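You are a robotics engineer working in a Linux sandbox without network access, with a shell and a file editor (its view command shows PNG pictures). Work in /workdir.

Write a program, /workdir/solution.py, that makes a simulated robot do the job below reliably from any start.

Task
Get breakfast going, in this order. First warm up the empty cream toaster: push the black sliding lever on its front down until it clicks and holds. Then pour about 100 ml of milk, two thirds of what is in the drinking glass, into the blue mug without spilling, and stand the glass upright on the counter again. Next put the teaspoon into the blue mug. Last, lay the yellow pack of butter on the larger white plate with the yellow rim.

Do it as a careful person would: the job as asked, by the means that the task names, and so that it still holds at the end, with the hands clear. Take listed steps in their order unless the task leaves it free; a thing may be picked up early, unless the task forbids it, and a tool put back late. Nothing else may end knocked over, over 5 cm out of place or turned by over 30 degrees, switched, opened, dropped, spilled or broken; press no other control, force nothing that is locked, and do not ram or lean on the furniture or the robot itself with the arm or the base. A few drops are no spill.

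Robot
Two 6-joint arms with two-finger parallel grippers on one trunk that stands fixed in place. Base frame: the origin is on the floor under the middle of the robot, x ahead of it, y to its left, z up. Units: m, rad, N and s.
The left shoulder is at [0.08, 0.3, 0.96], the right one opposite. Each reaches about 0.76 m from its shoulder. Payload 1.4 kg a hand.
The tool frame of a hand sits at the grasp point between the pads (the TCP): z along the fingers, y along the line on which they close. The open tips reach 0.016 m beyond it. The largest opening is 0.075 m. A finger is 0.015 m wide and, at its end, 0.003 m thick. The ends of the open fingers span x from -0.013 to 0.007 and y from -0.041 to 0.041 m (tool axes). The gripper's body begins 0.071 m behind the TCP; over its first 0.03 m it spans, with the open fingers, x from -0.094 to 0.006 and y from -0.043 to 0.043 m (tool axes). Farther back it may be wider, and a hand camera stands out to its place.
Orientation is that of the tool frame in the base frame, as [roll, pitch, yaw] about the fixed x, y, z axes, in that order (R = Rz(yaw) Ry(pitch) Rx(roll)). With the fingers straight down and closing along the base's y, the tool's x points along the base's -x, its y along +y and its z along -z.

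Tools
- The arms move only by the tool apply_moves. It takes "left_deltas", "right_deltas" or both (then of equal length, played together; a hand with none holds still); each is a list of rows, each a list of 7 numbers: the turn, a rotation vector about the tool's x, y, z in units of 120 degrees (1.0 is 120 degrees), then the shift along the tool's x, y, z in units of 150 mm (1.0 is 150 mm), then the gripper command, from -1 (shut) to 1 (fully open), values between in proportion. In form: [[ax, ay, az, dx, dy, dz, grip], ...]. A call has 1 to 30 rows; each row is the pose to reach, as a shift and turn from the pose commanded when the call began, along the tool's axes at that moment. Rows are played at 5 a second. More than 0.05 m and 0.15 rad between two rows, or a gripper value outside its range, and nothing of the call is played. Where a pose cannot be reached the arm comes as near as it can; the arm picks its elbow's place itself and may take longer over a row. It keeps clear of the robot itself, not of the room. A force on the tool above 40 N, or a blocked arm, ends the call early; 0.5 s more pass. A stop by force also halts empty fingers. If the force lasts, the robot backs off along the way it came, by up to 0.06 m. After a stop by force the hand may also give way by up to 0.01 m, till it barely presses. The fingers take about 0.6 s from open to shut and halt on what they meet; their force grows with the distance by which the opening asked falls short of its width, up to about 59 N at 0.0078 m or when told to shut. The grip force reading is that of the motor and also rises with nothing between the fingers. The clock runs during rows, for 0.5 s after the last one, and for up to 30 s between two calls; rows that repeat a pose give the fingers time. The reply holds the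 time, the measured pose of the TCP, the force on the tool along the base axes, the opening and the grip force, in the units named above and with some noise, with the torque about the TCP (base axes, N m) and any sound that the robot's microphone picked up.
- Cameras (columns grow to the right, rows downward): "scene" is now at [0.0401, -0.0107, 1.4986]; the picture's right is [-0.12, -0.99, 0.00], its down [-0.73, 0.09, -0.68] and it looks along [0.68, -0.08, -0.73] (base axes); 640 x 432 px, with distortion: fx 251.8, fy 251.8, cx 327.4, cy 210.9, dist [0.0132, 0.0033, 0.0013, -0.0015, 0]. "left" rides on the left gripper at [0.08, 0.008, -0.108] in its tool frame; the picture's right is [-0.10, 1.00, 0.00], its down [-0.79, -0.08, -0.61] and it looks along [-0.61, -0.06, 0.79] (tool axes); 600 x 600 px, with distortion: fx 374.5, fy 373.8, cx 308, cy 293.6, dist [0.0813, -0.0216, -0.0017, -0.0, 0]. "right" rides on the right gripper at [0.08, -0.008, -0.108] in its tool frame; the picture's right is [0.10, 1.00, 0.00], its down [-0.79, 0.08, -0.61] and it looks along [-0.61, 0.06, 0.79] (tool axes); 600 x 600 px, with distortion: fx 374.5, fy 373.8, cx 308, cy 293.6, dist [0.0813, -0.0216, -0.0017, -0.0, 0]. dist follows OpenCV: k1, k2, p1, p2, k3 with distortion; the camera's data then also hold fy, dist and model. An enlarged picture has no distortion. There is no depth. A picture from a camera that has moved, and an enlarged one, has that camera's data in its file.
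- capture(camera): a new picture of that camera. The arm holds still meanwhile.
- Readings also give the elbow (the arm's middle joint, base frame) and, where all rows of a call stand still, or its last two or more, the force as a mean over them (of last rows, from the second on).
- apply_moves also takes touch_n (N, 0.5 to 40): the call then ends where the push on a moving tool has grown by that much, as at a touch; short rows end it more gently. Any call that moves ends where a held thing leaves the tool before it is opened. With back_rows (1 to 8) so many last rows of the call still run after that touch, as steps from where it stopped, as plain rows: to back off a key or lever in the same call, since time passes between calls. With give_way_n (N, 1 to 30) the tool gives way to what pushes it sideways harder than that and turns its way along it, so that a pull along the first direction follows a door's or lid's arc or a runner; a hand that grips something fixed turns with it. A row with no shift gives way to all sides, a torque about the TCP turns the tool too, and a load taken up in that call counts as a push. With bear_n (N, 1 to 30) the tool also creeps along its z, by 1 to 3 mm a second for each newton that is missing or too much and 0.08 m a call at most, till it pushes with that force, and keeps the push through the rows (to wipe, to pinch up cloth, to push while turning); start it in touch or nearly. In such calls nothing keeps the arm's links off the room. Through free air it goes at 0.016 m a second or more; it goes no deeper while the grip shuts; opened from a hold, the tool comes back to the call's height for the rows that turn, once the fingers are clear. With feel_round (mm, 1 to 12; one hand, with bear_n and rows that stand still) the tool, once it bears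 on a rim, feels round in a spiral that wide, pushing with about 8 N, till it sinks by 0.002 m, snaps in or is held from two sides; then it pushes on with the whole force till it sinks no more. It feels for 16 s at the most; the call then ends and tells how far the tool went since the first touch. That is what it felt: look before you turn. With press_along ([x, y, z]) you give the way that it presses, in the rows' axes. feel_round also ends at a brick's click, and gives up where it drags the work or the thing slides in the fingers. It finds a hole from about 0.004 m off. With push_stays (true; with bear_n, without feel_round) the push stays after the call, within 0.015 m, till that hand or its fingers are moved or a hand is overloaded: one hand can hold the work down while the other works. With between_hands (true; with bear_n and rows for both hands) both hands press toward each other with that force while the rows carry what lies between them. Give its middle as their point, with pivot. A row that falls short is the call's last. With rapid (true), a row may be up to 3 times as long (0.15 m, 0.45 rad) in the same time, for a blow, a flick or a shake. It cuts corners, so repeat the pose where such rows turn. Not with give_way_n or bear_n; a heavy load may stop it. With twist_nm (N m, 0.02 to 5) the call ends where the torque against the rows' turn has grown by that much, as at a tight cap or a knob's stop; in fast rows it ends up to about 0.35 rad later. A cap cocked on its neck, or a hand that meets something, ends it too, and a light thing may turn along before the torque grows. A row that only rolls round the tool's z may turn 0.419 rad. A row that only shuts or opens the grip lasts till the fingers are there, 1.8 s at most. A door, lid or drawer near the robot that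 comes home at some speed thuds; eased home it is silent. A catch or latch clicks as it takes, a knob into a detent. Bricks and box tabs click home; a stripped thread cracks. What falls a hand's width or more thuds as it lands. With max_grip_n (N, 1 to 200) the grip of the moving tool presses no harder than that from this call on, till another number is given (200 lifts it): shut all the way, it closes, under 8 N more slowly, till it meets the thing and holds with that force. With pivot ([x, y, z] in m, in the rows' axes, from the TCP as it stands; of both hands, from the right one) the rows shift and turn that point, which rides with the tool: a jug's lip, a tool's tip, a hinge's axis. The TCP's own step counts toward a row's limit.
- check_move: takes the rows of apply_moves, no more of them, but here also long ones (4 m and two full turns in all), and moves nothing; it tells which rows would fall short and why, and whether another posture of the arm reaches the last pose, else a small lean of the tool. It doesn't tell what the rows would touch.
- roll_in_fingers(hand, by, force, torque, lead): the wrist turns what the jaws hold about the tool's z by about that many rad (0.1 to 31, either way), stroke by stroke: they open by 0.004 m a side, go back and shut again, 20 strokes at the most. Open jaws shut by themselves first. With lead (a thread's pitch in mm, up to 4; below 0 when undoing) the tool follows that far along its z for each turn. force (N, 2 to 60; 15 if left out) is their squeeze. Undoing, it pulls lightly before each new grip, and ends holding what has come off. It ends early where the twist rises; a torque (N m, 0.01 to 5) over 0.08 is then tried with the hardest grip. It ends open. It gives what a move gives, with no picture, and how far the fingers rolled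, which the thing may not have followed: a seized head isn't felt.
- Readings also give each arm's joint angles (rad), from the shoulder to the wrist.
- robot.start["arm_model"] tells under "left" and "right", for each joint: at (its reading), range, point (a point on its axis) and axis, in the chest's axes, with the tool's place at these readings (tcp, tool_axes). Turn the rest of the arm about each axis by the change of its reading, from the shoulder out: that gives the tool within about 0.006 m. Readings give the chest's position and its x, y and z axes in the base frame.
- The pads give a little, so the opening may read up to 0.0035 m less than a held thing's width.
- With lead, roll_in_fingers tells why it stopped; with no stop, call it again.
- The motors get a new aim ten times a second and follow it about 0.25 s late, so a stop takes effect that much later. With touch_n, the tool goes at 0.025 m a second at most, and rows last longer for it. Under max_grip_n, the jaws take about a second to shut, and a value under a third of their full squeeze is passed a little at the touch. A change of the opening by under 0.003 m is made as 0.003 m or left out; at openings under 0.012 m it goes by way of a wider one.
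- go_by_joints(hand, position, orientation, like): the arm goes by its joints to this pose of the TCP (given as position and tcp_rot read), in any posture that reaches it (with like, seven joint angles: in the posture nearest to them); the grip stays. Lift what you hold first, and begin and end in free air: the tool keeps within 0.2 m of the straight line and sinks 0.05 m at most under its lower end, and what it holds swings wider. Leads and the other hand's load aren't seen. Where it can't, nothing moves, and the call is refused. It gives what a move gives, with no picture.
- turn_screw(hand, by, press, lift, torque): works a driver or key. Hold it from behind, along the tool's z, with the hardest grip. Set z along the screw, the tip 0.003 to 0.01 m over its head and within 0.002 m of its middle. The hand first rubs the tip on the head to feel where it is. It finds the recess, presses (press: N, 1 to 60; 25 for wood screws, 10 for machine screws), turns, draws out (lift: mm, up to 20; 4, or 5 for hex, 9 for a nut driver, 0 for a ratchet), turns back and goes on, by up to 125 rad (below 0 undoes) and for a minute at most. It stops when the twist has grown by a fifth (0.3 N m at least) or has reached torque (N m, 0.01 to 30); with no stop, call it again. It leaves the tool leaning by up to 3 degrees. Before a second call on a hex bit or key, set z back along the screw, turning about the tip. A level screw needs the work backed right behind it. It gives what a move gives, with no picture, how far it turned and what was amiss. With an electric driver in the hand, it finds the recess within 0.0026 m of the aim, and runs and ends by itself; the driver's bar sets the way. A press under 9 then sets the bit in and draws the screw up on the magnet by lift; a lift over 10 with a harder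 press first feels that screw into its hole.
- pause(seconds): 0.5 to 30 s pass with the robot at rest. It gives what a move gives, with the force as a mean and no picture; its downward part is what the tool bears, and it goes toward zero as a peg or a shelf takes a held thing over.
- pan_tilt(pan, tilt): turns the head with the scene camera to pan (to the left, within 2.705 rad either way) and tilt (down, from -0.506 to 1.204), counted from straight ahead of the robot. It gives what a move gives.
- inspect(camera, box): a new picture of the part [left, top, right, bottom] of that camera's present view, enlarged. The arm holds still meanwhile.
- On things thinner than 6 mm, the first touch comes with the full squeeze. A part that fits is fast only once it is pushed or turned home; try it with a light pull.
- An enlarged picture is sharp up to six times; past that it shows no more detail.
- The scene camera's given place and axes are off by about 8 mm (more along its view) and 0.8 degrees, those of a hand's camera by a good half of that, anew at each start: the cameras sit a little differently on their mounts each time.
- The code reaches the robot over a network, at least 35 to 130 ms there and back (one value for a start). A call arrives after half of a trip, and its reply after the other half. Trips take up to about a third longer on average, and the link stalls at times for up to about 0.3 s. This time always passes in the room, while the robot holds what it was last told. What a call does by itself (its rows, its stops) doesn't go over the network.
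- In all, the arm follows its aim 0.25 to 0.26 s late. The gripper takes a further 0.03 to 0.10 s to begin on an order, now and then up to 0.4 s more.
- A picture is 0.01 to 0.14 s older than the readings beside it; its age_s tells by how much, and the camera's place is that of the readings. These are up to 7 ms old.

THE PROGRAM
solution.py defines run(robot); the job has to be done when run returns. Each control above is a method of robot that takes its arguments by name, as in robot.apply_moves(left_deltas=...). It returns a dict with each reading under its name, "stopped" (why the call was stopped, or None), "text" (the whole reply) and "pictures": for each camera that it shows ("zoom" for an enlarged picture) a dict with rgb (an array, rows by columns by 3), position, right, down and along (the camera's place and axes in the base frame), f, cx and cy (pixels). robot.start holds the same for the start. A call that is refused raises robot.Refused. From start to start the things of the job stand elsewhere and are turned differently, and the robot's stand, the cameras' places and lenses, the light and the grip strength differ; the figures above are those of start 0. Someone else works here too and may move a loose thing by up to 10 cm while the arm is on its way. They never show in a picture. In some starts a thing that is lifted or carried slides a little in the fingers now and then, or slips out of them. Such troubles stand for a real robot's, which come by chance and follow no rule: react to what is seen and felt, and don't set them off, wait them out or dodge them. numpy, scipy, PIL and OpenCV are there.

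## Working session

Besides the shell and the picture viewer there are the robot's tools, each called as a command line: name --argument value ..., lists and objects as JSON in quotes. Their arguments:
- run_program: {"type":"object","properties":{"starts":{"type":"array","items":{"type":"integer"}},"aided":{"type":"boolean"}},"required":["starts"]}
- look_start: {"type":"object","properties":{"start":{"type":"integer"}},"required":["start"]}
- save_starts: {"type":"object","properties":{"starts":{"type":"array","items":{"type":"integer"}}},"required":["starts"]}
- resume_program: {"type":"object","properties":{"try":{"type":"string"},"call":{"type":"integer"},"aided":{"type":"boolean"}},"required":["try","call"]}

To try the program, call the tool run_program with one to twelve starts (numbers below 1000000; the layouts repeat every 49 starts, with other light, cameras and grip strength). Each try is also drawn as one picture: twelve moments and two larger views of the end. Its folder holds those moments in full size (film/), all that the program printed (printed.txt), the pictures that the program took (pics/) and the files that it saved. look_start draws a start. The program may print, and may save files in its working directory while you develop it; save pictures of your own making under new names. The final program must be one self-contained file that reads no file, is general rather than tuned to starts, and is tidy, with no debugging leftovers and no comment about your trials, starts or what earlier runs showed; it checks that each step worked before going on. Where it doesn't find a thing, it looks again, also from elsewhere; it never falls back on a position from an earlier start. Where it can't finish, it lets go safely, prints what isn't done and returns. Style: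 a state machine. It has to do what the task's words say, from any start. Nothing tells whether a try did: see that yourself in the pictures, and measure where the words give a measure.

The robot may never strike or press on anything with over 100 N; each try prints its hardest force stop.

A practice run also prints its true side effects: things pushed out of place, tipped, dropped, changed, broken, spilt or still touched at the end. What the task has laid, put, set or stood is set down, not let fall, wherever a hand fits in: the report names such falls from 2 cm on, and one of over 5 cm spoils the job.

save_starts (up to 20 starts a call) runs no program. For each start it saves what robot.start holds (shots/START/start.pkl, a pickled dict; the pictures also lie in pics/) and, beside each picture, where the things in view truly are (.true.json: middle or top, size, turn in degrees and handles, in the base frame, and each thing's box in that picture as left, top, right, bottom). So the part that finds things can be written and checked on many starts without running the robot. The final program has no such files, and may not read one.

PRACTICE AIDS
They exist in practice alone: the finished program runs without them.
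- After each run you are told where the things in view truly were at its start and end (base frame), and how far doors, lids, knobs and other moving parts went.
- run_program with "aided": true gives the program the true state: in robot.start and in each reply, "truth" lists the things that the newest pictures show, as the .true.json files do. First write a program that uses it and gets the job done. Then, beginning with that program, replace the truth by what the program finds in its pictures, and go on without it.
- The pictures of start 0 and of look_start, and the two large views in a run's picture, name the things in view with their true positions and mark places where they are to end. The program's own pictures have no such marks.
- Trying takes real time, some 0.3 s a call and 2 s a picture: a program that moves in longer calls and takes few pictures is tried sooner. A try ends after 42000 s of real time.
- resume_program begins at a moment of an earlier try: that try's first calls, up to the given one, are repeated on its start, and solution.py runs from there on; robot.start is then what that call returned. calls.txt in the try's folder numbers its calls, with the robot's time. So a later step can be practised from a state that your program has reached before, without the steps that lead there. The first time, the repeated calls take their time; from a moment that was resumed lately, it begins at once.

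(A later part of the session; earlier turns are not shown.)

```bash
cd /workdir && cat src/00_base.py src/50_arm.py
```

```text
"""Breakfast: start the toaster, pour milk into the blue mug, put the teaspoon into it and lay the butter on the plate.

The head's camera maps the counter and finds the things by their known shapes. The hands' cameras locate
themselves on that map, since the joints are soft. `Job`, at the end of the file, is the state machine.
"""
import copy
import time

import cv2
import numpy as np
from scipy import ndimage, optimize
from scipy.spatial import distance
from scipy.spatial.transform import Rotation

# ---------------------------------------------------------------- sizes of the things (m)
COUNTER = 0.89
PLATE_RADIUS, PLATE_FLOOR = 0.125, 0.007
RING_RADIUS, RING_HEIGHT = 0.1145, 0.0137
MUG_RADIUS, MUG_HEIGHT, MUG_FLOOR = 0.041, 0.080, 0.005
GLASS_HEIGHT, GLASS_RADIUS = 0.110, 0.034
GLASS_FLOOR, BORE, BORE_TAPER = 0.008, 0.0281, 0.044  # the inside: its floor's height, its radius there, its widening
BUTTER, CORE = np.array([0.100, 0.062, 0.040]), np.array([0.0, 0.0, 0.02])
SPOON_HANDLE = np.array([[-0.069, 0.0020, 0.0032], [-0.060, 0.0012, 0.0042], [-0.040, 0.0024, 0.0037],  # along, height, half width
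                         [-0.015, 0.0076, 0.0025], [0.010, 0.0116, 0.0020], [0.023, 0.0117, 0.0020]])
SPOON_BOWL = np.array([0.0468, 0.0097, 0.0137, 0.0218])  # along, height, half width, half length
SPOON_TIP, NECK = np.array([0.0686, 0.0, 0.0097]), np.array([0.0, 0.0, 0.01])
TOASTER = np.array([0.27, 0.17, 0.19])
LEVER_TRAVEL, LEVER_TOP, LEVER_OUT = 0.076, 0.160, 0.022
OPEN, PINCH = 0.075, 0.024
BITE = 0.021  # how far down the butter's sides both fingertips should reach
NEAR = 0.05  # the last stretch to a grasp, and the first away from it, runs along the fingers
FINGER = np.array([[0.016, 0.005, -0.009, 0.003], [0.0, 0.007, -0.020, 0.005], [-0.013, 0.007, -0.029, 0.008],  # z, both x, thickness
                   [-0.035, 0.008, -0.043, 0.018], [-0.055, 0.009, -0.060, 0.028], [-0.067, 0.009, -0.090, 0.030]])
RAIL = np.array([[x, y, z] for x in (0.01, -0.094) for y in (-0.07, 0.07) for z in (-0.062, -0.105)])
TIP = np.array([0.004, 0.0, 0.016])  # the corner of the fingers' ends that is nearest to the camera
CAMERA = np.array([0.09, 0.0, -0.122])
UP = np.array([0.0, 0.0, 1.0])


class Trouble(Exception):
    """A step did not work."""


# ---------------------------------------------------------------- geometry
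def unit(v):
    v = np.asarray(v, float)
    return v / np.linalg.norm(v, axis=-1, keepdims=True)


def turn(vector):
    return Rotation.from_rotvec(np.asarray(vector, float)).as_matrix()


def turn_vector(R):
    return Rotation.from_matrix(R).as_rotvec()


def pose(position=(0, 0, 0), R=np.eye(3)):
    position, R = np.asarray(position, float), np.asarray(R)
    T = np.zeros(np.broadcast_shapes(position.shape[:-1], R.shape[:-2]) + (4, 4))
    T[..., :3, :3], T[..., :3, 3], T[..., 3, 3] = R, position, 1
    return T


def carry(T, points):
    """Points given in frame T, in the frame that T is given in."""
    return np.asarray(points, float) @ np.swapaxes(T[..., :3, :3], -1, -2) + (T[..., None, :3, 3] if T.ndim > 2 else T[:3, 3])


def nudged(T, step):
    """T shifted by step[:3] and turned about its origin by step[3:], both in base axes."""
    return pose(T[:3, 3] + step[:3], turn(step[3:]) @ T[:3, :3])


def shifted(T, shift):
    return pose(shift) @ T


def backed(T, distance):
    """The hand's poses drawn back along their fingers."""
    return T @ pose((0, 0, -distance))


def inverse(T):
    return np.linalg.inv(T)


def between(first, second):
    """The step that nudges the first pose into the second."""
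    return np.concatenate([second[:3, 3] - first[:3, 3], turn_vector(second[:3, :3] @ first[:3, :3].T)])


def moved(first, second):
    """How far a thing's ends have gone between two of its frames."""
    step = between(first, second)
    return np.linalg.norm(step[:3]) + 0.06 * np.linalg.norm(step[3:])


def combinations(*choices):
    """Each choice as a flat array, over all their combinations."""
    return [grid.ravel() for grid in np.meshgrid(*choices, indexing="ij")]


def degrees(first, last, step):
    return np.radians(np.arange(first, last + step / 2, step))


def heading(angle):
    return np.stack([np.cos(angle), np.sin(angle), np.zeros_like(angle)], -1)


def bearing(v):
    return np.arctan2(v[..., 1], v[..., 0])


def wrap(angle):
    return (angle + np.pi) % (2 * np.pi) - np.pi


def on_counter(xy, height=0.0):
    return np.array([xy[0], xy[1], COUNTER + height])


def lying(x, height=0.0):
    """A level frame from its place and bearing."""
    return pose(on_counter(x, height), turn(UP * x[2]))


def simplex(cost, x, steps):
    corners = np.asarray(x, float) + np.vstack([np.zeros(len(x)), np.diag(steps)])
    return optimize.minimize(cost, x, method="Nelder-Mead", options=dict(initial_simplex=corners, xatol=1e-4, fatol=1e-3))


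def circle(radius, height=0.0, count=72):
    return radius * heading(np.arange(count) * 2 * np.pi / count) + height * UP


def tool_axes(azimuth, dip, roll=0.0):
    """Fingers point toward azimuth and dip below the level; without roll the camera is on the lower side."""
    azimuth, dip, roll = np.broadcast_arrays(*(np.asarray(a, float) for a in (azimuth, dip, roll)))
    z = heading(azimuth) * np.cos(dip)[..., None] - UP * np.sin(dip)[..., None]
    y = heading(azimuth + np.pi / 2)
    x = np.cross(y, z)
    c, s = np.cos(roll)[..., None], np.sin(roll)[..., None]
    return np.stack([c * x + s * y, c * y - s * x, z], -1)



# ---------------------------------------------------------------- moving
def rows_along(path, step):
    """Lists of poses for the calls that follow a path, at most `step` (m) apart, setting off and coming to rest gently."""
    moves = np.array([between(a, b) for a, b in zip(path, path[1:])])
    lengths = np.maximum(np.linalg.norm(moves[:, :3], axis=1), np.linalg.norm(moves[:, 3:], axis=1) / 3.5) + 1e-9
    run = np.concatenate([[0], np.cumsum(lengths)])
    calls = int(np.ceil(run[-1] / step / 24))
    count = int(np.ceil(run[-1] / step / calls)) + 2
    pace = np.minimum(np.minimum(np.arange(count) + 1, count - np.arange(count)), 3)
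    for call in range(calls):
        places = np.interp((call + np.cumsum(pace) / pace.sum()) / calls * run[-1], run, np.arange(len(run)))
        poses = [nudged(path[k], (place - k) * moves[k]) for place in places for k in [min(int(place), len(moves) - 1)]]
        yield poses + poses[-1:]


class Load:
    """A held thing: its frame in the tool frame, and the frame that it was picked up from, if it was."""

    KINDS = dict(glass=(glass_balls(), 1.8), spoon=(spoon_balls(), 0.2), butter=(butter_balls(), 2.45))  # shape, weight (N)

    def __init__(self, name, frame, home):
        self.name, self.frame, self.home = name, frame, home
        self.shape, self.weight = self.KINDS[name]

    def fill(self, volume):
        """Sets the weight for so many ml of milk."""
        self.weight = self.KINDS[self.name][1] + 0.01 * volume

    @property
    def balls(self):
        return carried(self.frame, self.shape)


def straight(first, last, count=6):
    return [nudged(first, share * between(first, last)) for share in np.linspace(0, 1, count)]


class Arm:
    """One arm, moved and read in the frame of the counter's map."""

    FAST, STEADY, SLOW = 0.03, 0.014, 0.005

    def __init__(self, robot, side):
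        self.robot, self.side = robot, side
        self.kinematics = Kinematics(robot.start["arm_model"][side], np.array(robot.start["chest position"]))
        self.error = PoseError(self.kinematics)
        self.note(robot.start)
        self.aim, self.asked = self.read, OPEN
        self.given_mount = self.mount = inverse(self.read) @ View(robot.start["pictures"][side]).T
        self.map, self.calibrated, self.adrift = None, False, False
        self.load = self.dropped = None
        self.entered = None  # the opening with which the fingers went round a thing, till they have drawn back

    def note(self, reply):
        self.read = pose(reply[f"{self.side}_position"], Rotation.from_euler("xyz", reply[f"{self.side}_tcp_rot"]).as_matrix())
        self.opening, self.joints = reply[f"{self.side}_opening"], reply[f"{self.side}_joint angles"]

    @property
    def pose(self):
        return self.error.true(self.read)

    def play(self, aims, touching=False, **options):
        """One call through poses as the motors read them. Falling short of them is trouble unless a touch is expected."""
        moves = [inverse(self.aim) @ aim for aim in aims]
        rows = [[*turn_vector(move[:3, :3]) / np.radians(120), *move[:3, 3] / 0.15, 2 * self.asked / OPEN - 1] for move in moves]
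        reply = self.robot.apply_moves(**{f"{self.side}_deltas": [[float(value) for value in row] for row in rows]}, **options)
        self.note(reply)
        slipped = self.load and (self.opening < 0.0002 or "left the tool" in str(reply["stopped"]))
        if slipped:
            self.dropped, self.load = self.load, None
        astray = not touching and np.linalg.norm((aims[-1] - self.bearing_load(self.read))[:3, 3]) > 0.04
        self.aim = aims[-1]
        if reply["stopped"] or astray:
            self.aim, self.adrift = self.bearing_load(self.read), True
        if slipped:
            raise Trouble(f"the {self.dropped.name} slipped out of the fingers")
        if astray or reply["stopped"] and "touch_n" not in options:
            raise Trouble(f"the {self.side} arm fell short: {reply['stopped'] or 'it is held up or out of its reach'}")

    def rebase(self):
        """A stop leaves the commanded pose unknown. In free air, this sets it anew."""
        if self.adrift:
            angles = Rotation.from_matrix(self.aim[:3, :3]).as_euler("xyz")
            self.note(self.robot.go_by_joints(hand=self.side, position=self.aim[:3, 3].tolist(), orientation=angles.tolist(), like=list(self.joints)))
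            self.adrift = False

    def grip(self, opening, **options):
        self.asked = opening
        self.play([self.aim] * 5, **options)

    def glide(self, aims, step, touching=False):
        for poses in rows_along([self.aim, *aims], step):
            self.play(poses, touching)

    def bearing_load(self, read):
        """What to ask for so that the hand, sagging under its load, comes to this reading."""
        if self.load is None:
            return read
        return self.kinematics.bent(read, self.kinematics.give(read, self.load.balls[:, :3].mean(0), self.load.weight * UP))

    def command(self, T):
        return self.bearing_load(self.error.read(T))

    def follow(self, path, step):
        self.glide([self.command(T) for T in path], step)

    def proceed(self, path, step):
        """Follows a path that begins at the present goal, and keeps the correction that was made there."""
        aims = [self.command(T) for T in path]
        self.glide([nudged(aim, between(aims[0], self.aim)) for aim in aims[1:]], step)

    def urged(self, goal, share=1.0):
        """The present command, with what the joints lack of the goal added to it."""
        now, wanted = self.kinematics.solve(np.array([self.read, self.error.read(goal)]))[0]
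        return self.kinematics.bent(self.aim, share * (wanted - now))

    def settle(self, goal, within):
        """Makes up for what friction leaves of the way to the goal."""
        for _ in range(4):
            miss = between(self.read, self.error.read(goal))
            if max(np.linalg.norm(miss[:3]), 0.12 * np.linalg.norm(miss[3:])) < within:
                return
            if np.linalg.norm(miss[:3]) > 0.025 or np.linalg.norm(miss[3:]) > 0.12:
                raise Trouble(f"the {self.side} arm is held up")
            self.play([self.urged(goal, 0.8)] * 2)

    def go(self, goal, step, within=None):
        self.follow([goal], step)
        if within:
            self.settle(goal, within)

    def press(self, touch, travel, most):
        """Pushes down from the pose `touch` to a stop so far below it, with about so many newtons at most, and eases off again.

        The soft joints are bent ahead by the force that it takes, so that the fingertips keep to their line.
        """
        offset, force, firm = between(self.read, self.aim), 1.5, 0.0
        sunk = lambda: (touch - self.pose)[2, 3]

        def push(depth, force):
            read = self.error.read(shifted(touch, -depth * UP))
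            self.glide([nudged(self.kinematics.bent(read, self.kinematics.give(read, TIP, -force * UP)), offset)], self.STEADY, touching=True)

        for _ in range(40):
            before = sunk()
            push(before + 0.01, force)
            more = np.clip(200 * (before + 0.01 - sunk()), -1, 2)
            force, firm = max(force + more, 0), firm + more if sunk() > travel - 0.012 and more > 1.4 else 0
            if force > most * (0.6 + 0.4 * sunk() / travel) or firm > most / 3 or sunk() > travel + 0.016:
                break
        push(sunk(), force / 2)
        push(sunk() - 0.012, 0)

    def enter(self, goal):
        """Goes the last stretch to a grasp."""
        self.entered = self.asked
        self.proceed([backed(goal, NEAR), goal], self.SLOW)
        self.look()
        self.settle(goal, 0.0025)

    def let_go(self):
        """Opens the fingers as wide as they came, and draws them back."""
        self.load = None
        self.grip(self.entered)
        self.entered = None
        self.glide([backed(self.aim, NEAR)], self.SLOW)

    def slack(self, T):
        return self.kinematics.slack(shifted(T, -self.error.shift))

    def stand_off(self, T, distance, rise=0.0):
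        """The pose drawn back along the fingers and raised, and brought toward the shoulder as far as the reach needs it."""
        T, pulls = shifted(backed(T, distance), rise * UP), np.linspace(0, 0.08, 17)
        poses = shifted(T, np.outer(pulls, -heading(bearing(T[:3, 3] - self.kinematics.base))))
        return poses[np.argmax(np.minimum(self.slack(poses), 0.008) - 0.02 * pulls)]

    def parts(self):
        """The arm as convex parts, each a set of points."""
        corners = np.column_stack(combinations(*[[-1, 1]] * 3))
        hand = [finger_points(self.opening, -1), finger_points(self.opening, 1), RAIL,
                corners * (0.03, 0.03, 0.05) + (-0.044, 0, -0.15), corners * (0.06, 0.014, 0.012) + (0.045, 0, -0.12)]
        joints = [self.kinematics.base, *self.kinematics.solve(self.pose)[2]]
        hand += [self.load.balls[:, :3]] if self.load else []
        return [carry(self.pose, part) for part in hand] + [np.vstack([0.04 * corners + a, 0.04 * corners + b]) for a, b in zip(joints, joints[1:])]

    def solid(self, T, opening):
        """The hand and the wrist at a pose, as a solid for the other arm to keep clear of."""
        shape = np.vstack([carried(T, hand_balls(opening)), balls(self.kinematics.solve(T)[2][1:], 0.045)])
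        return lambda p: (distance.cdist(p.reshape(-1, 3), shape[:, :3]) - shape[:, 3]).min(1).reshape(p.shape[:-1]) - 0.003

    def gap(self, T, room, opening=None, load=None):
        """How far the arm, with the hand at each of these poses, stays from the room's solids."""
        shape = hand_balls(self.opening if opening is None else opening)
        joints = self.kinematics.solve(T)[2]
        forearm = [joints[..., :1, :] * share + joints[..., 1:2, :] * (1 - share) for share in (0.25, 0.5)]
        links = room.distance(np.concatenate([joints[..., 1:, :]] + forearm, -2)).min(-1) - 0.045
        return np.minimum(gap(T, shape if load is None else np.vstack([shape, load.balls]), room), links)

    def route(self, stops, level):
        """Poses through the stops: by the joints, or straight where the load has to stay level."""
        path = [stops[0]]
        for first, last in zip(stops, stops[1:]):
            a, b = self.kinematics.solve(np.array([first, last]))[0]
            count = 2 + int(np.linalg.norm((last - first)[:3, 3]) / 0.02 + np.abs(b - a).max() / 0.15)
            if level:
                path += straight(first, last, count)[1:]
            else:
                path += [self.kinematics.chain(q)[0] for q in np.linspace(a, b, count)[1:-1]] + [last]

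    def way(self, start, goal, room, level=False):
        """The shortest of some detours that keeps clear of the room, and by how much it misses the wanted clearance."""
        ends = self.gap(np.array([start, goal]), room, load=self.load)
        aside = lambda T, shift: shifted(T, turn(bearing(T[:3, 3] - self.kinematics.base) * UP) @ shift)
        middle = self.route([start, goal], level)
        middle, detours = middle[len(middle) // 2], [[]]
        shifts = np.column_stack(combinations([0, -0.05, -0.1, -0.18], [0, -0.05, 0.05], [0, 0.04, 0.08, 0.13, 0.19]))
        for shift in shifts[np.argsort(np.linalg.norm(shifts, axis=1))[1:]]:
            raised = [aside(T, shift) for T in (start, middle, goal)]
            detours += [raised[1:2], raised[:1], raised[2:], raised[::2]]
        best = (None, -np.inf)
        for stops in detours:
            if all(self.slack(T) > 0.004 for T in stops):
                path = self.route([start, *stops, goal], level)
                apart = np.linalg.norm(path[:, None, :3, 3] - np.array([start, goal])[:, :3, 3], axis=-1)
                wanted = np.minimum((np.minimum(ends, 0.02) - 0.003 + 0.2 * apart).min(1), 0.03)
                spare = (self.gap(path, room, load=self.load) - wanted).min()
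                if spare > best[1] and self.slack(path[1:]).min() > min(self.slack(path[[0, -1]]).min(), 0) - 0.001:
                    best = (path, spare)
                if best[1] >= 0:
                    break
        return best

    def travel(self, goal, room, step=FAST, level=False):
        path, spare = self.way(self.pose, goal, room, level)
        if spare < -0.015:
            raise Trouble(f"the {self.side} arm has no free way")
        self.follow(path[1:], step)

    def picture(self, calibrating):
        time.sleep(0.3)
        view = View(self.robot.capture(camera=self.side)["pictures"][self.side])
        self.read = view.T @ inverse(self.given_mount)
        if calibrating:
            self.calibrate(view)
        view.T = self.mount
        view.hide([RAIL, finger_points(self.opening, -1), finger_points(self.opening, 1)], 3 if self.calibrated else 20)
        return view

    def look(self, calibrating=False):
        """A view of the hand's camera. Where it shows the stone it also tells where the hand truly is; a surprise is looked at twice."""
        for _ in range(2):
            view = self.picture(calibrating)
            free, spread = view.free.copy(), self.error.spread(self.read)
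            view.hide([self.load.balls[:, :3]] if self.load else [], 8)
            found, view.free = self.map.locate(view, self.pose, self.mount, spread), free
            if not found or found[0] @ np.linalg.solve(spread, found[0]) < 25:
                break
        if found:
            self.error.learn(self.read, *found)
        view.T = self.pose @ self.mount
        return view

    def calibrate(self, view):
        """Corrects the camera's mount from a view that shows the open fingertips against something light."""
        tips, seen = TIP + np.outer([-1, 1], [0, self.opening / 2 + 0.002, 0]), []
        for column, row in np.int32(view.project(tips, self.given_mount)):
            patch = cv2.resize(view.grey[row - 32:row + 48, column - 40:column + 40], None, fx=4, fy=4, interpolation=cv2.INTER_CUBIC)
            dark = cv2.morphologyEx((patch < np.mean(np.percentile(patch, (5, 90)))).astype(np.uint8), cv2.MORPH_OPEN, np.ones((9, 9)))
            finger = [pixels_of(part) for part in blobs(dark, 2000) if part[-1].any() and not part[0].any()]
            if not finger:
                return
            top = finger[0][:, 1].min()
            end = finger[0][finger[0][:, 1] < top + 40]
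            if np.ptp(end[:, 0]) > 80:
                return
            seen.append(np.array([end[end[:, 1] < top + 10, 0].mean() + 0.5, top]) / 4 - 0.5 + (column - 40, row - 32))
        misfit = lambda step: np.concatenate([(view.project(tips, nudged(self.given_mount, step)) - seen).ravel() / 0.4, step[:3] / 0.004, step[3:] / 0.008])
        best = optimize.least_squares(misfit, np.zeros(6), x_scale=0.01)
        if best.cost < 15:
            self.mount, self.calibrated = nudged(self.given_mount, best.x), True

    def choose(self, poses, cost, room, least, opening=None, load=None):
        """The index of the cheapest of these poses that is in reach and clear of the room, or None."""
        order = np.argsort(cost)
        order = order[self.slack(poses[order]) > 0.008]
        for batch in np.array_split(order, len(order) // 100 + 1):
            free = batch[self.gap(poses[batch], room, opening, load) > least] if len(batch) else batch
            if len(free):
                return free[0]
        return None

    def vantage(self, point, room, dip, distance, rise=0.25, swing=0.0):
        """A pose whose camera sees the point from about this distance, `rise` rad above the picture's middle."""
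        swings, dips, far = combinations(degrees(-45, 45, 15), degrees(20, 85, 5), distance * np.array([1, 1.1, 1.25, 1.5]))
        R = tool_axes(bearing(point - self.kinematics.base) + swings, dips)
        spot = carry(self.mount, np.outer(far, [0, -np.sin(rise), np.cos(rise)]))
        poses = pose(point - np.einsum("nij,nj->ni", R, spot), R)
        best = self.choose(poses, np.abs(swings - swing) + np.abs(dips - dip) + 2 * (far / distance - 1), room, 0.02, OPEN, self.load)
        if best is None:
            raise Trouble(f"the {self.side} hand finds no place to look from")
        return poses[best]
```

```bash
cd /workdir && cat src/70_job.py
```

```text
# ---------------------------------------------------------------- the job
class Job:
    """A state machine: each state is a method that returns the next one."""

    STRIP = [on_counter((0.58, y), 0.03) for y in (0.27, -0.03, -0.36, -0.62)]
    THINGS = dict(plate=0.0, toaster=0.2, mug=-0.35, glass=-0.25, butter=0.3, spoon=0.2)  # where along the counter the search begins
    TRIES = 6

    def __init__(self, robot):
        self.robot = robot
        self.arms = self.left, self.right = Arm(robot, "left"), Arm(robot, "right")
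        self.head, self.head_error = None, np.zeros(6)
        self.at, self.room, self.handles = {}, Room(counter=lambda p: p[..., 2] - COUNTER), []
        self.depth = self.keep = self.dark = None
        self.pours, self.poured, self.dipped = 0, False, False
        self.steps = [("look over the counter", self.surveyed, self.survey),
                      ("push the toaster's lever down", self.toaster_is_on, self.press_lever),
                      ("pour the milk and stand the glass on the counter", self.milk_is_poured, self.take_glass),
                      ("put the teaspoon into the mug", self.spoon_is_in, self.take_spoon),
                      ("lay the butter on the plate", self.butter_is_on, self.take_butter)]
        self.tries = self.troubles = 0

    def run(self):
        state = self.next_step
        while state:
            try:
                state = state()
            except (Trouble, self.robot.Refused, ValueError, cv2.error) as trouble:
                print(f"{state.__name__}: {trouble}")
                self.troubles += 1
                state = None if state == self.give_up else self.recover if self.troubles < 2 * self.TRIES else self.give_up

    # ------------------------------------------------------------ seeing
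    def place(self, name):
        return self.at[name][:3, 3]

    def zoom(self, point, half=0.16):
        """The head's enlarged view of so many metres to either side of a point, without what the arms hide."""
        (column, row), width = self.head.project(point), half / self.head.pixel_size(point)
        box = np.clip([column - width, row - 0.675 * width, column + width, row + 0.675 * width], 0, self.head.free.shape[::-1] * 2)
        view = View(self.robot.inspect(camera="scene", box=[int(edge) for edge in box])["pictures"]["zoom"])
        view.T = nudged(view.T, self.head_error)
        view.hide(self.left.parts() + self.right.parts(), 8)
        return view

    def note(self, name, frame):
        if name == "butter" and name in self.at and frame[:3, 0] @ self.at[name][:3, 0] < 0:
            frame = frame @ pose(R=turn(np.pi * UP))
        solids = dict(plate=plate_solid, toaster=toaster_solid, glass=glass_solid, butter=butter_solid, spoon=spoon_solid)
        self.at[name], self.room[name] = frame, mug_solid(frame, self.handles) if name == "mug" else solids[name](frame)

    def note_left(self, arm, load):
        """Notes that a load has come to rest under the place where the hand has it."""
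        frame = arm.pose @ load.frame
        yaw = 0.0 if load.name == "glass" else bearing(frame[:3, 0])
        self.note(load.name, lying([*frame[:2, 3], yaw], ground(frame[:3, 3], self.place("plate"))))

    def find(self, name, view, near, reach):
        """The frame of a thing that the view shows, or None."""
        last, plate = self.at.get(name), self.at.get("plate", np.eye(4))[:3, 3]
        if name == "toaster":
            return find_toaster(view)
        if name == "plate":
            found = find_plate(view)
            return None if found is None else pose(found)
        if name == "mug":
            found = find_mug(view, [near])
            if found:
                still = last is not None and moved(last, pose(found[0])) < 0.008
                both = np.intersect1d(self.handles, found[1]) if still else []
                self.handles = both if len(both) else found[1]
            return found and pose(found[0])
        if name == "glass":
            found = find_glass(view, [(near, self.depth)] if self.depth else [])
            self.depth = found[1] if found else self.depth
            return found and pose(found[0])
        if name == "butter":
            return find_butter(view, plate, last)
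        found = find_spoon(view, near, reach, ground(near, plate), last)
        if found is not None and abs(ground(found[:3, 3], plate) - ground(near, plate)) > 0.003:
            found = find_spoon(view, near, reach, ground(found[:3, 3], plate), last)
        return found

    def spot(self, name, view, near=None, reach=0.12):
        """Looks for a thing in a view and notes its place; tells whether it was found."""
        frame = self.find(name, view, self.place(name) if near is None else near, reach)
        if frame is not None:
            self.note(name, frame)
        return frame is not None

    def glance(self, name):
        return self.spot(name, self.zoom(self.place(name) + 0.03 * UP))

    def haunts(self, name):
        """Points all over the counter, those first that are nearest to where a thing is expected."""
        expected = self.place(name) if name in self.at else on_counter((0.55, self.THINGS[name]))
        points = [on_counter((x, y)) for x in (0.54, 0.68) for y in np.arange(0.36, -0.7, -0.16)]
        return sorted(points, key=lambda point: np.linalg.norm(point - expected))

    def scan(self, name):
        """Looks for a thing with the head: at its last place, then along the counter."""
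        return name in self.at and self.glance(name) or any(self.spot(name, self.zoom(point + 0.03 * UP), point) for point in self.haunts(name))

    def seek(self, name):
        """Finds a thing: with the head, or else from the hands."""
        if self.scan(name):
            return
        for point in self.haunts(name)[:6]:
            arm = self.left if point[1] > -0.1 else self.right
            arm.travel(arm.vantage(point, self.room, 1.35, 0.25), self.around(arm))
            found = self.spot(name, arm.look(), point, 0.15)
            self.park(arm)
            if found:
                return
        raise Trouble(f"the {name} is not to be seen")

    def watch_mug(self, arm, view):
        """Makes sure, as far as a hand's view shows it, that the mug is still in its place."""
        view.hide([carry(self.at["glass"], glass_balls()[:, :3])] if "glass" in self.room else [], 12)
        view.hide([carry(arm.pose, arm.load.balls[:, :3])] if arm.load else [], 12)
        if self.troubles < 3 and mug_is_missing(view, self.place("mug")):
            self.spot("mug", view)
            raise Trouble("the mug is no longer where it was")

    # ------------------------------------------------------------ moves that the steps share
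    def around(self, arm):
        """The room with the other hand in it."""
        other = self.right if arm is self.left else self.left
        return Room(self.room, hand=other.solid(other.pose, other.opening))

    def parked(self, arm):
        side = np.sign(arm.kinematics.base[1])
        return pose((0.24, 0.52 * side, 1.0), tool_axes(0.9 * side, 1.3))

    def park(self, arm):
        if not arm.load and np.linalg.norm((self.parked(arm) - arm.pose)[:3, 3]) > 0.05:
            arm.travel(self.parked(arm), self.around(arm))
            arm.rebase()

    def ready(self, arm):
        """Calibrates a hand's camera with the fingertips in front of the plate."""
        for far, swing in ((0.25, 0), (0.23, 0.3), (0.27, -0.3)):
            if not arm.calibrated:
                arm.grip(OPEN)
                arm.travel(arm.vantage(self.place("plate") + PLATE_FLOOR * UP, self.room, 1.2, far, 0.1, swing), self.room)
                arm.look(calibrating=True)

    def approach(self, arm, name, grasp, opening):
        """Brings the hand to a thing, looking at it again on the way."""
        planned = self.at[name]
        goal = lambda: self.at[name] @ inverse(planned) @ grasp

        def confirm():
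            view = arm.look()
            seen = self.spot(name, view, reach=0.03)
            if moved(planned, self.at[name]) > 0.015 or not (seen or self.tries > 2):
                raise Trouble(f"the {name} is not seen where it was")
            if name == "glass":
                self.watch_mug(arm, view)

        if arm.asked != opening:
            arm.grip(opening)
        arm.travel(arm.stand_off(grasp, 0.11, 0.03 * (name == "glass")), self.room)
        confirm()
        arm.go(backed(goal(), NEAR), arm.STEADY)
        confirm()
        arm.settle(backed(goal(), NEAR), 0.0015)
        arm.enter(goal())

    def hold(self, arm, name, force, least, most):
        """Shuts the fingers on a thing, whose width between them has to be within these bounds."""
        arm.grip(0, max_grip_n=force)
        if not least < arm.opening < most:
            raise Trouble(f"the fingers missed the {name}")
        arm.look()
        arm.load = Load(name, inverse(arm.pose) @ self.at[name], self.at[name])
        self.room.pop(name)

    def set_down(self, arm, goal):
        """Lowers the load till it stands, lets go and draws the hand back."""
        above, low, left = shifted(goal, 0.012 * UP), shifted(goal, -0.003 * UP), np.inf
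        arm.go(above, arm.SLOW)
        arm.look()
        arm.settle(above, 0.003)
        arm.glide([nudged(arm.command(low), between(arm.command(above), arm.aim)), arm.error.read(low)], arm.SLOW)
        for _ in range(3):
            arm.look()
            before, left = left, (arm.pose - low)[2, 3]
            if not 0.006 < left < before - 0.002:
                break
            arm.glide([shifted(arm.aim, -left * UP)], arm.SLOW)
        self.note_left(arm, arm.load)
        arm.let_go()

    # ------------------------------------------------------------ states: the order of the steps
    def next_step(self):
        """Goes on with the first step that is not seen to be done."""
        while self.steps:
            _, done, begin = self.steps[0]
            if not done():
                self.tries += 1
                return begin if self.tries <= self.TRIES else self.give_up
            self.steps.pop(0)
            self.tries = self.troubles = 0
        return None

    def recover(self):
        """Draws the empty hands back, puts back what was picked up, and parks the arms. A spoon that was handed over stays in the hand."""
        for arm in sorted(self.arms, key=lambda arm: arm.load is not None):
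            if arm.dropped:
                self.note_left(arm, arm.dropped)
                arm.dropped = None
            if arm.load and arm.load.home is not None:
                goal = plan_rest(arm, self.room)
                arm.travel(shifted(goal, 0.02 * UP), self.around(arm), arm.STEADY, level=True)
                self.set_down(arm, goal)
            elif not arm.load and arm.entered is not None:
                arm.let_go()
        for arm in self.arms:
            self.park(arm)
        if self.right.load:
            self.seek("mug")
            return self.put_spoon
        return self.next_step

    def give_up(self):
        """Tells what is not done, and lowers what is still held till it touches."""
        for words, _, _ in self.steps:
            print("Not done:", words)
        for arm in self.arms:
            if arm.load:
                height = carry(arm.pose, arm.load.balls[:, :3])[:, 2].min() - COUNTER
                arm.play([shifted(arm.aim, -down * UP) for down in np.linspace(0, height + 0.015, 25)], touching=True, touch_n=3)
                arm.let_go()
        return None

    # ------------------------------------------------------------ states: the counter
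    def surveyed(self):
        return all(name in self.at for name in self.THINGS)

    def survey(self):
        if self.head is None:
            for arm in self.arms:
                arm.follow([shifted(arm.pose, (min(0.3 - arm.pose[0, 3], 0), 0, 0.015)), self.parked(arm)], arm.FAST)
            self.robot.pan_tilt(pan=0.0, tilt=0.82)
            self.head = View(self.robot.capture(camera="scene")["pictures"]["scene"])
        self.head_error = np.zeros(6)
        tiles = [self.zoom(point, 0.25) for point in self.STRIP]
        for tile in tiles[1:2] + tiles:
            if (plate := find_plate(tile)) is not None:
                self.head_error = seat_head(tile, plate)
                break
        for tile in tiles:
            tile.T = nudged(tile.T, self.head_error)
        self.left.map = self.right.map = CounterMap(tiles)
        nearest = {name: np.abs(np.array(self.STRIP)[:, 1] - y).argmin() for name, y in self.THINGS.items()}
        missing = [name for name, k in nearest.items() if name == "spoon" or not self.spot(name, tiles[k], self.STRIP[k])]
        for name in missing:
            self.room["clutter"] = self.room.without("clutter").clutter(self.left.map)
            self.seek(name)
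        self.room["clutter"] = self.room.without("clutter").clutter(self.left.map)
        return self.next_step

    # ------------------------------------------------------------ states: the toaster
    def toaster_is_on(self):
        view = self.zoom(carry(self.at["toaster"], (0, 0, 0.1)), 0.18)
        if not self.spot("toaster", view):
            self.seek("toaster")
        drop = lever_drop(view, self.at["toaster"]) or 0.0
        self.room["lever"] = union(lever_solid(self.at["toaster"], 0), lever_solid(self.at["toaster"], drop))
        return drop > LEVER_TRAVEL - 0.015

    def press_lever(self):
        arm, toaster = self.left, self.at["toaster"]
        self.ready(arm)
        arm.grip(0)
        touch, out = plan_press(arm, toaster, self.room), NEAR * toaster[:3, 0]
        above = shifted(touch, 0.012 * UP)
        arm.travel(shifted(above, out), self.room)
        arm.look()
        arm.settle(shifted(above, out), 0.008)
        arm.go(above, arm.STEADY)
        arm.look()
        arm.settle(shifted(touch, 0.008 * UP), 0.002)
        arm.press(touch, LEVER_TRAVEL, min(14 + 4 * self.tries, 32))
        arm.go(shifted(arm.pose, out + 0.01 * UP), arm.STEADY)
        self.park(arm)
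        return self.next_step

    # ------------------------------------------------------------ states: the milk
    def enough_poured(self):
        self.poured |= self.pours > 0 and milk_volume(self.depth) < self.keep + 8 + 8 * self.pours
        return self.poured

    def milk_is_poured(self):
        self.seek("glass")
        if self.enough_poured():
            return True
        self.seek("mug")
        return False

    def tilts(self):
        """The glass's tilt when the milk comes to its lip, and the one at which enough runs out within a second or two."""
        return tilt_keeping(milk_volume(self.depth)), tilt_keeping(self.keep) + 0.052

    def weigh_glass(self):
        """Sees how the glass sits in the fingers and how much milk it holds; gives the view."""
        arm, view = self.right, self.right.look()
        found = refit_glass(view, arm.pose @ arm.load.frame, arm.pose[:3, 1], self.depth)
        if found:
            arm.load.frame, self.depth = inverse(arm.pose) @ found[0], found[1]
        elif self.tries < 3:
            raise Trouble("the glass is not as expected in the fingers")
        arm.load.fill(milk_volume(self.depth))
        return view

    def take_glass(self):
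        arm = self.right
        self.ready(arm)
        if not self.pours:
            self.keep = np.mean([milk_volume(self.depth) - 100, milk_volume(self.depth) / 3])
        grasp = plan_glass_grasp(arm, self.place("glass"), self.place("mug"), self.room.without("glass"), *self.tilts())
        self.approach(arm, "glass", grasp, OPEN)
        self.hold(arm, "glass", 45, 2 * GLASS_RADIUS - 0.006, 2 * GLASS_RADIUS + 0.005)
        self.weigh_glass()
        arm.go(shifted(arm.pose, 0.035 * UP), arm.SLOW)
        self.watch_mug(arm, self.weigh_glass())
        return self.pour_milk

    def pour_milk(self):
        arm, glass, mug = self.right, self.right.load, self.place("mug")
        if self.enough_poured():
            return self.stand_glass
        brim, last = self.tilts()
        toward, spin, cost = plan_pour(arm, inverse(glass.frame), arm.pose, mug, self.room, brim, last, 0.002)
        if not np.isfinite(cost):
            raise Trouble("there is no way to pour")
        at = lambda tilt: pouring(mug, toward, spin, tilt, brim) @ inverse(glass.frame)
        arm.travel(at(0), self.room, arm.STEADY, level=True)
        self.watch_mug(arm, self.weigh_glass())
        poised = brim - 0.12
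        arm.follow([at(tilt) for tilt in np.linspace(0, poised, 12)], arm.STEADY)
        try:
            self.watch_mug(arm, arm.look())
            arm.settle(at(poised), 0.003)
            offset, aims = between(arm.command(at(poised)), arm.aim), []
            for tilt in np.linspace(poised, last, 8)[1:]:
                glass.fill(np.interp(tilt, (brim, last), (milk_volume(self.depth), self.keep)))
                aims.append(nudged(arm.command(at(tilt)), offset))
            self.pours += 1
            arm.glide(aims, 0.01)
            self.robot.pause(seconds=1.0)
            self.depth *= self.keep / milk_volume(self.depth)
        finally:
            reached = np.arccos((arm.pose @ glass.frame)[2, 2])
            arm.proceed([at(tilt) for tilt in np.linspace(reached, 0, 16)], 0.022)
        self.weigh_glass()
        return self.pour_milk

    def stand_glass(self):
        arm = self.right
        arm.travel(shifted(plan_rest(arm, self.room), 0.02 * UP), self.room, arm.STEADY, level=True)
        self.weigh_glass()
        self.set_down(arm, plan_rest(arm, self.room))
        self.park(arm)
        return self.next_step

    # ------------------------------------------------------------ states: the spoon
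    def spoon_is_in(self):
        """It is when more dark shows in the mug than before, or when it was let go in there and lies nowhere else."""
        self.seek("mug")
        dark = dark_in_mug(self.zoom(self.place("mug") + 0.03 * UP), self.place("mug"))
        if self.dark is not None and dark > self.dark + 2e-5 or self.dipped and not self.scan("spoon"):
            return True
        self.dark, self.dipped = dark, False
        for name in ("plate", "butter"):
            self.glance(name)
        self.seek("spoon")
        return False

    def take_spoon(self):
        floor = max(0.003 - 0.0015 * self.tries, -0.003)
        for arm in self.arms:
            grasp, cost = plan_spoon_grasp(arm, self.at["spoon"], self.room, floor)
            if np.isfinite(cost):
                self.approach(arm, "spoon", grasp, PINCH)
                self.hold(arm, "spoon", 40, 0.0033, 0.012)
                arm.load.frame = pinched(arm.load.frame, NECK)
                arm.go(shifted(arm.pose, 0.03 * UP), arm.SLOW)
                return self.pass_spoon if arm is self.left else self.lay_on_plate
        raise Trouble("there is no way to take the spoon")

    def pass_spoon(self):
        """The left hand offers the handle to the right one. If the hands can't meet, it turns the spoon round on the plate."""
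        giver, taker = self.arms
        holds = [(hold, plan_dip(taker, hold, self.place("mug"), self.room)[2]) for hold in spoon_holds(-0.05, degrees(-30, 75, 15))]
        meeting = plan_pass(giver, taker, [pair for pair in holds if np.isfinite(pair[1])], self.place("plate"), self.room)
        if meeting is None:
            return self.lay_on_plate
        give, hold = meeting
        taker.grip(2 * PINCH)
        giver.travel(give, self.around(giver))
        giver.look()
        spoon = giver.pose @ giver.load.frame
        take = spoon @ inverse(hold)
        taker.travel(backed(take, NEAR), Room(self.around(taker), spoon=spoon_solid(spoon)))
        taker.look()
        taker.settle(backed(take, NEAR), 0.0015)
        taker.enter(take)
        taker.grip(0, max_grip_n=40)
        if not 0.001 < taker.opening < 0.008:
            raise Trouble("the right hand missed the spoon's handle")
        taker.load = Load("spoon", hold, None)
        giver.let_go()
        self.park(giver)
        return self.put_spoon

    def put_spoon(self):
        arm = self.right
        self.glance("mug")
        over, inside, cost = plan_dip(arm, arm.load.frame, self.place("mug"), self.room)
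        if not np.isfinite(cost):
            raise Trouble("there is no way to the mug")
        arm.travel(over, self.room)
        self.watch_mug(arm, arm.look())
        arm.settle(over, 0.003)
        arm.proceed([over, inside], arm.SLOW)
        self.note_left(arm, arm.load)
        self.room.pop("spoon")
        self.dipped = True
        arm.let_go()
        self.park(arm)
        return self.next_step

    # ------------------------------------------------------------ states: the butter
    def butter_is_on(self):
        self.seek("plate")
        self.seek("butter")
        return np.linalg.norm((self.place("butter") - self.place("plate"))[:2]) < 0.05

    def take_butter(self):
        for arm in self.arms:
            grasp, cost = plan_butter_grasp(arm, self.at["butter"], self.place("plate"), self.room, BITE if self.tries < 4 else BITE / 3)
            if np.isfinite(cost):
                self.approach(arm, "butter", grasp, OPEN)
                self.hold(arm, "butter", 10, BUTTER[1] - 0.007, BUTTER[1] + 0.01)
                arm.load.frame = pinched(arm.load.frame, CORE)
                arm.go(shifted(arm.pose, 0.035 * UP), arm.SLOW)
                return self.lay_on_plate
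        return self.turn_butter

    def turn_butter(self):
        arm, planned = self.left, self.at["butter"]
        path = plan_turn(arm, planned, self.place("plate"), self.room, BITE)
        self.approach(arm, "butter", path[0], 0)
        arm.proceed(self.at["butter"] @ inverse(planned) @ np.array(path), arm.SLOW)
        arm.let_go()
        self.park(arm)
        return self.next_step

    def lay_on_plate(self):
        """Lays down the butter, or the spoon with its bowl toward the left arm."""
        arm = self.left if self.left.load else self.right
        facing = bearing(self.left.kinematics.base - self.place("plate")) if arm.load.name == "spoon" else None
        arm.look()
        for _ in range(3):
            plate = self.place("plate")
            goal, cost = plan_laying(arm, arm.load, plate, self.room, facing)
            if not np.isfinite(cost):
                raise Trouble("there is no way to the plate")
            arm.travel(shifted(goal, 0.03 * UP), self.room, arm.STEADY, level=True)
            if not self.glance("plate") or np.linalg.norm(self.place("plate") - plate) < 0.008:
                break
        self.set_down(arm, goal)
        self.park(arm)
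        return self.next_step


def run(robot):
    Job(robot).run()
```

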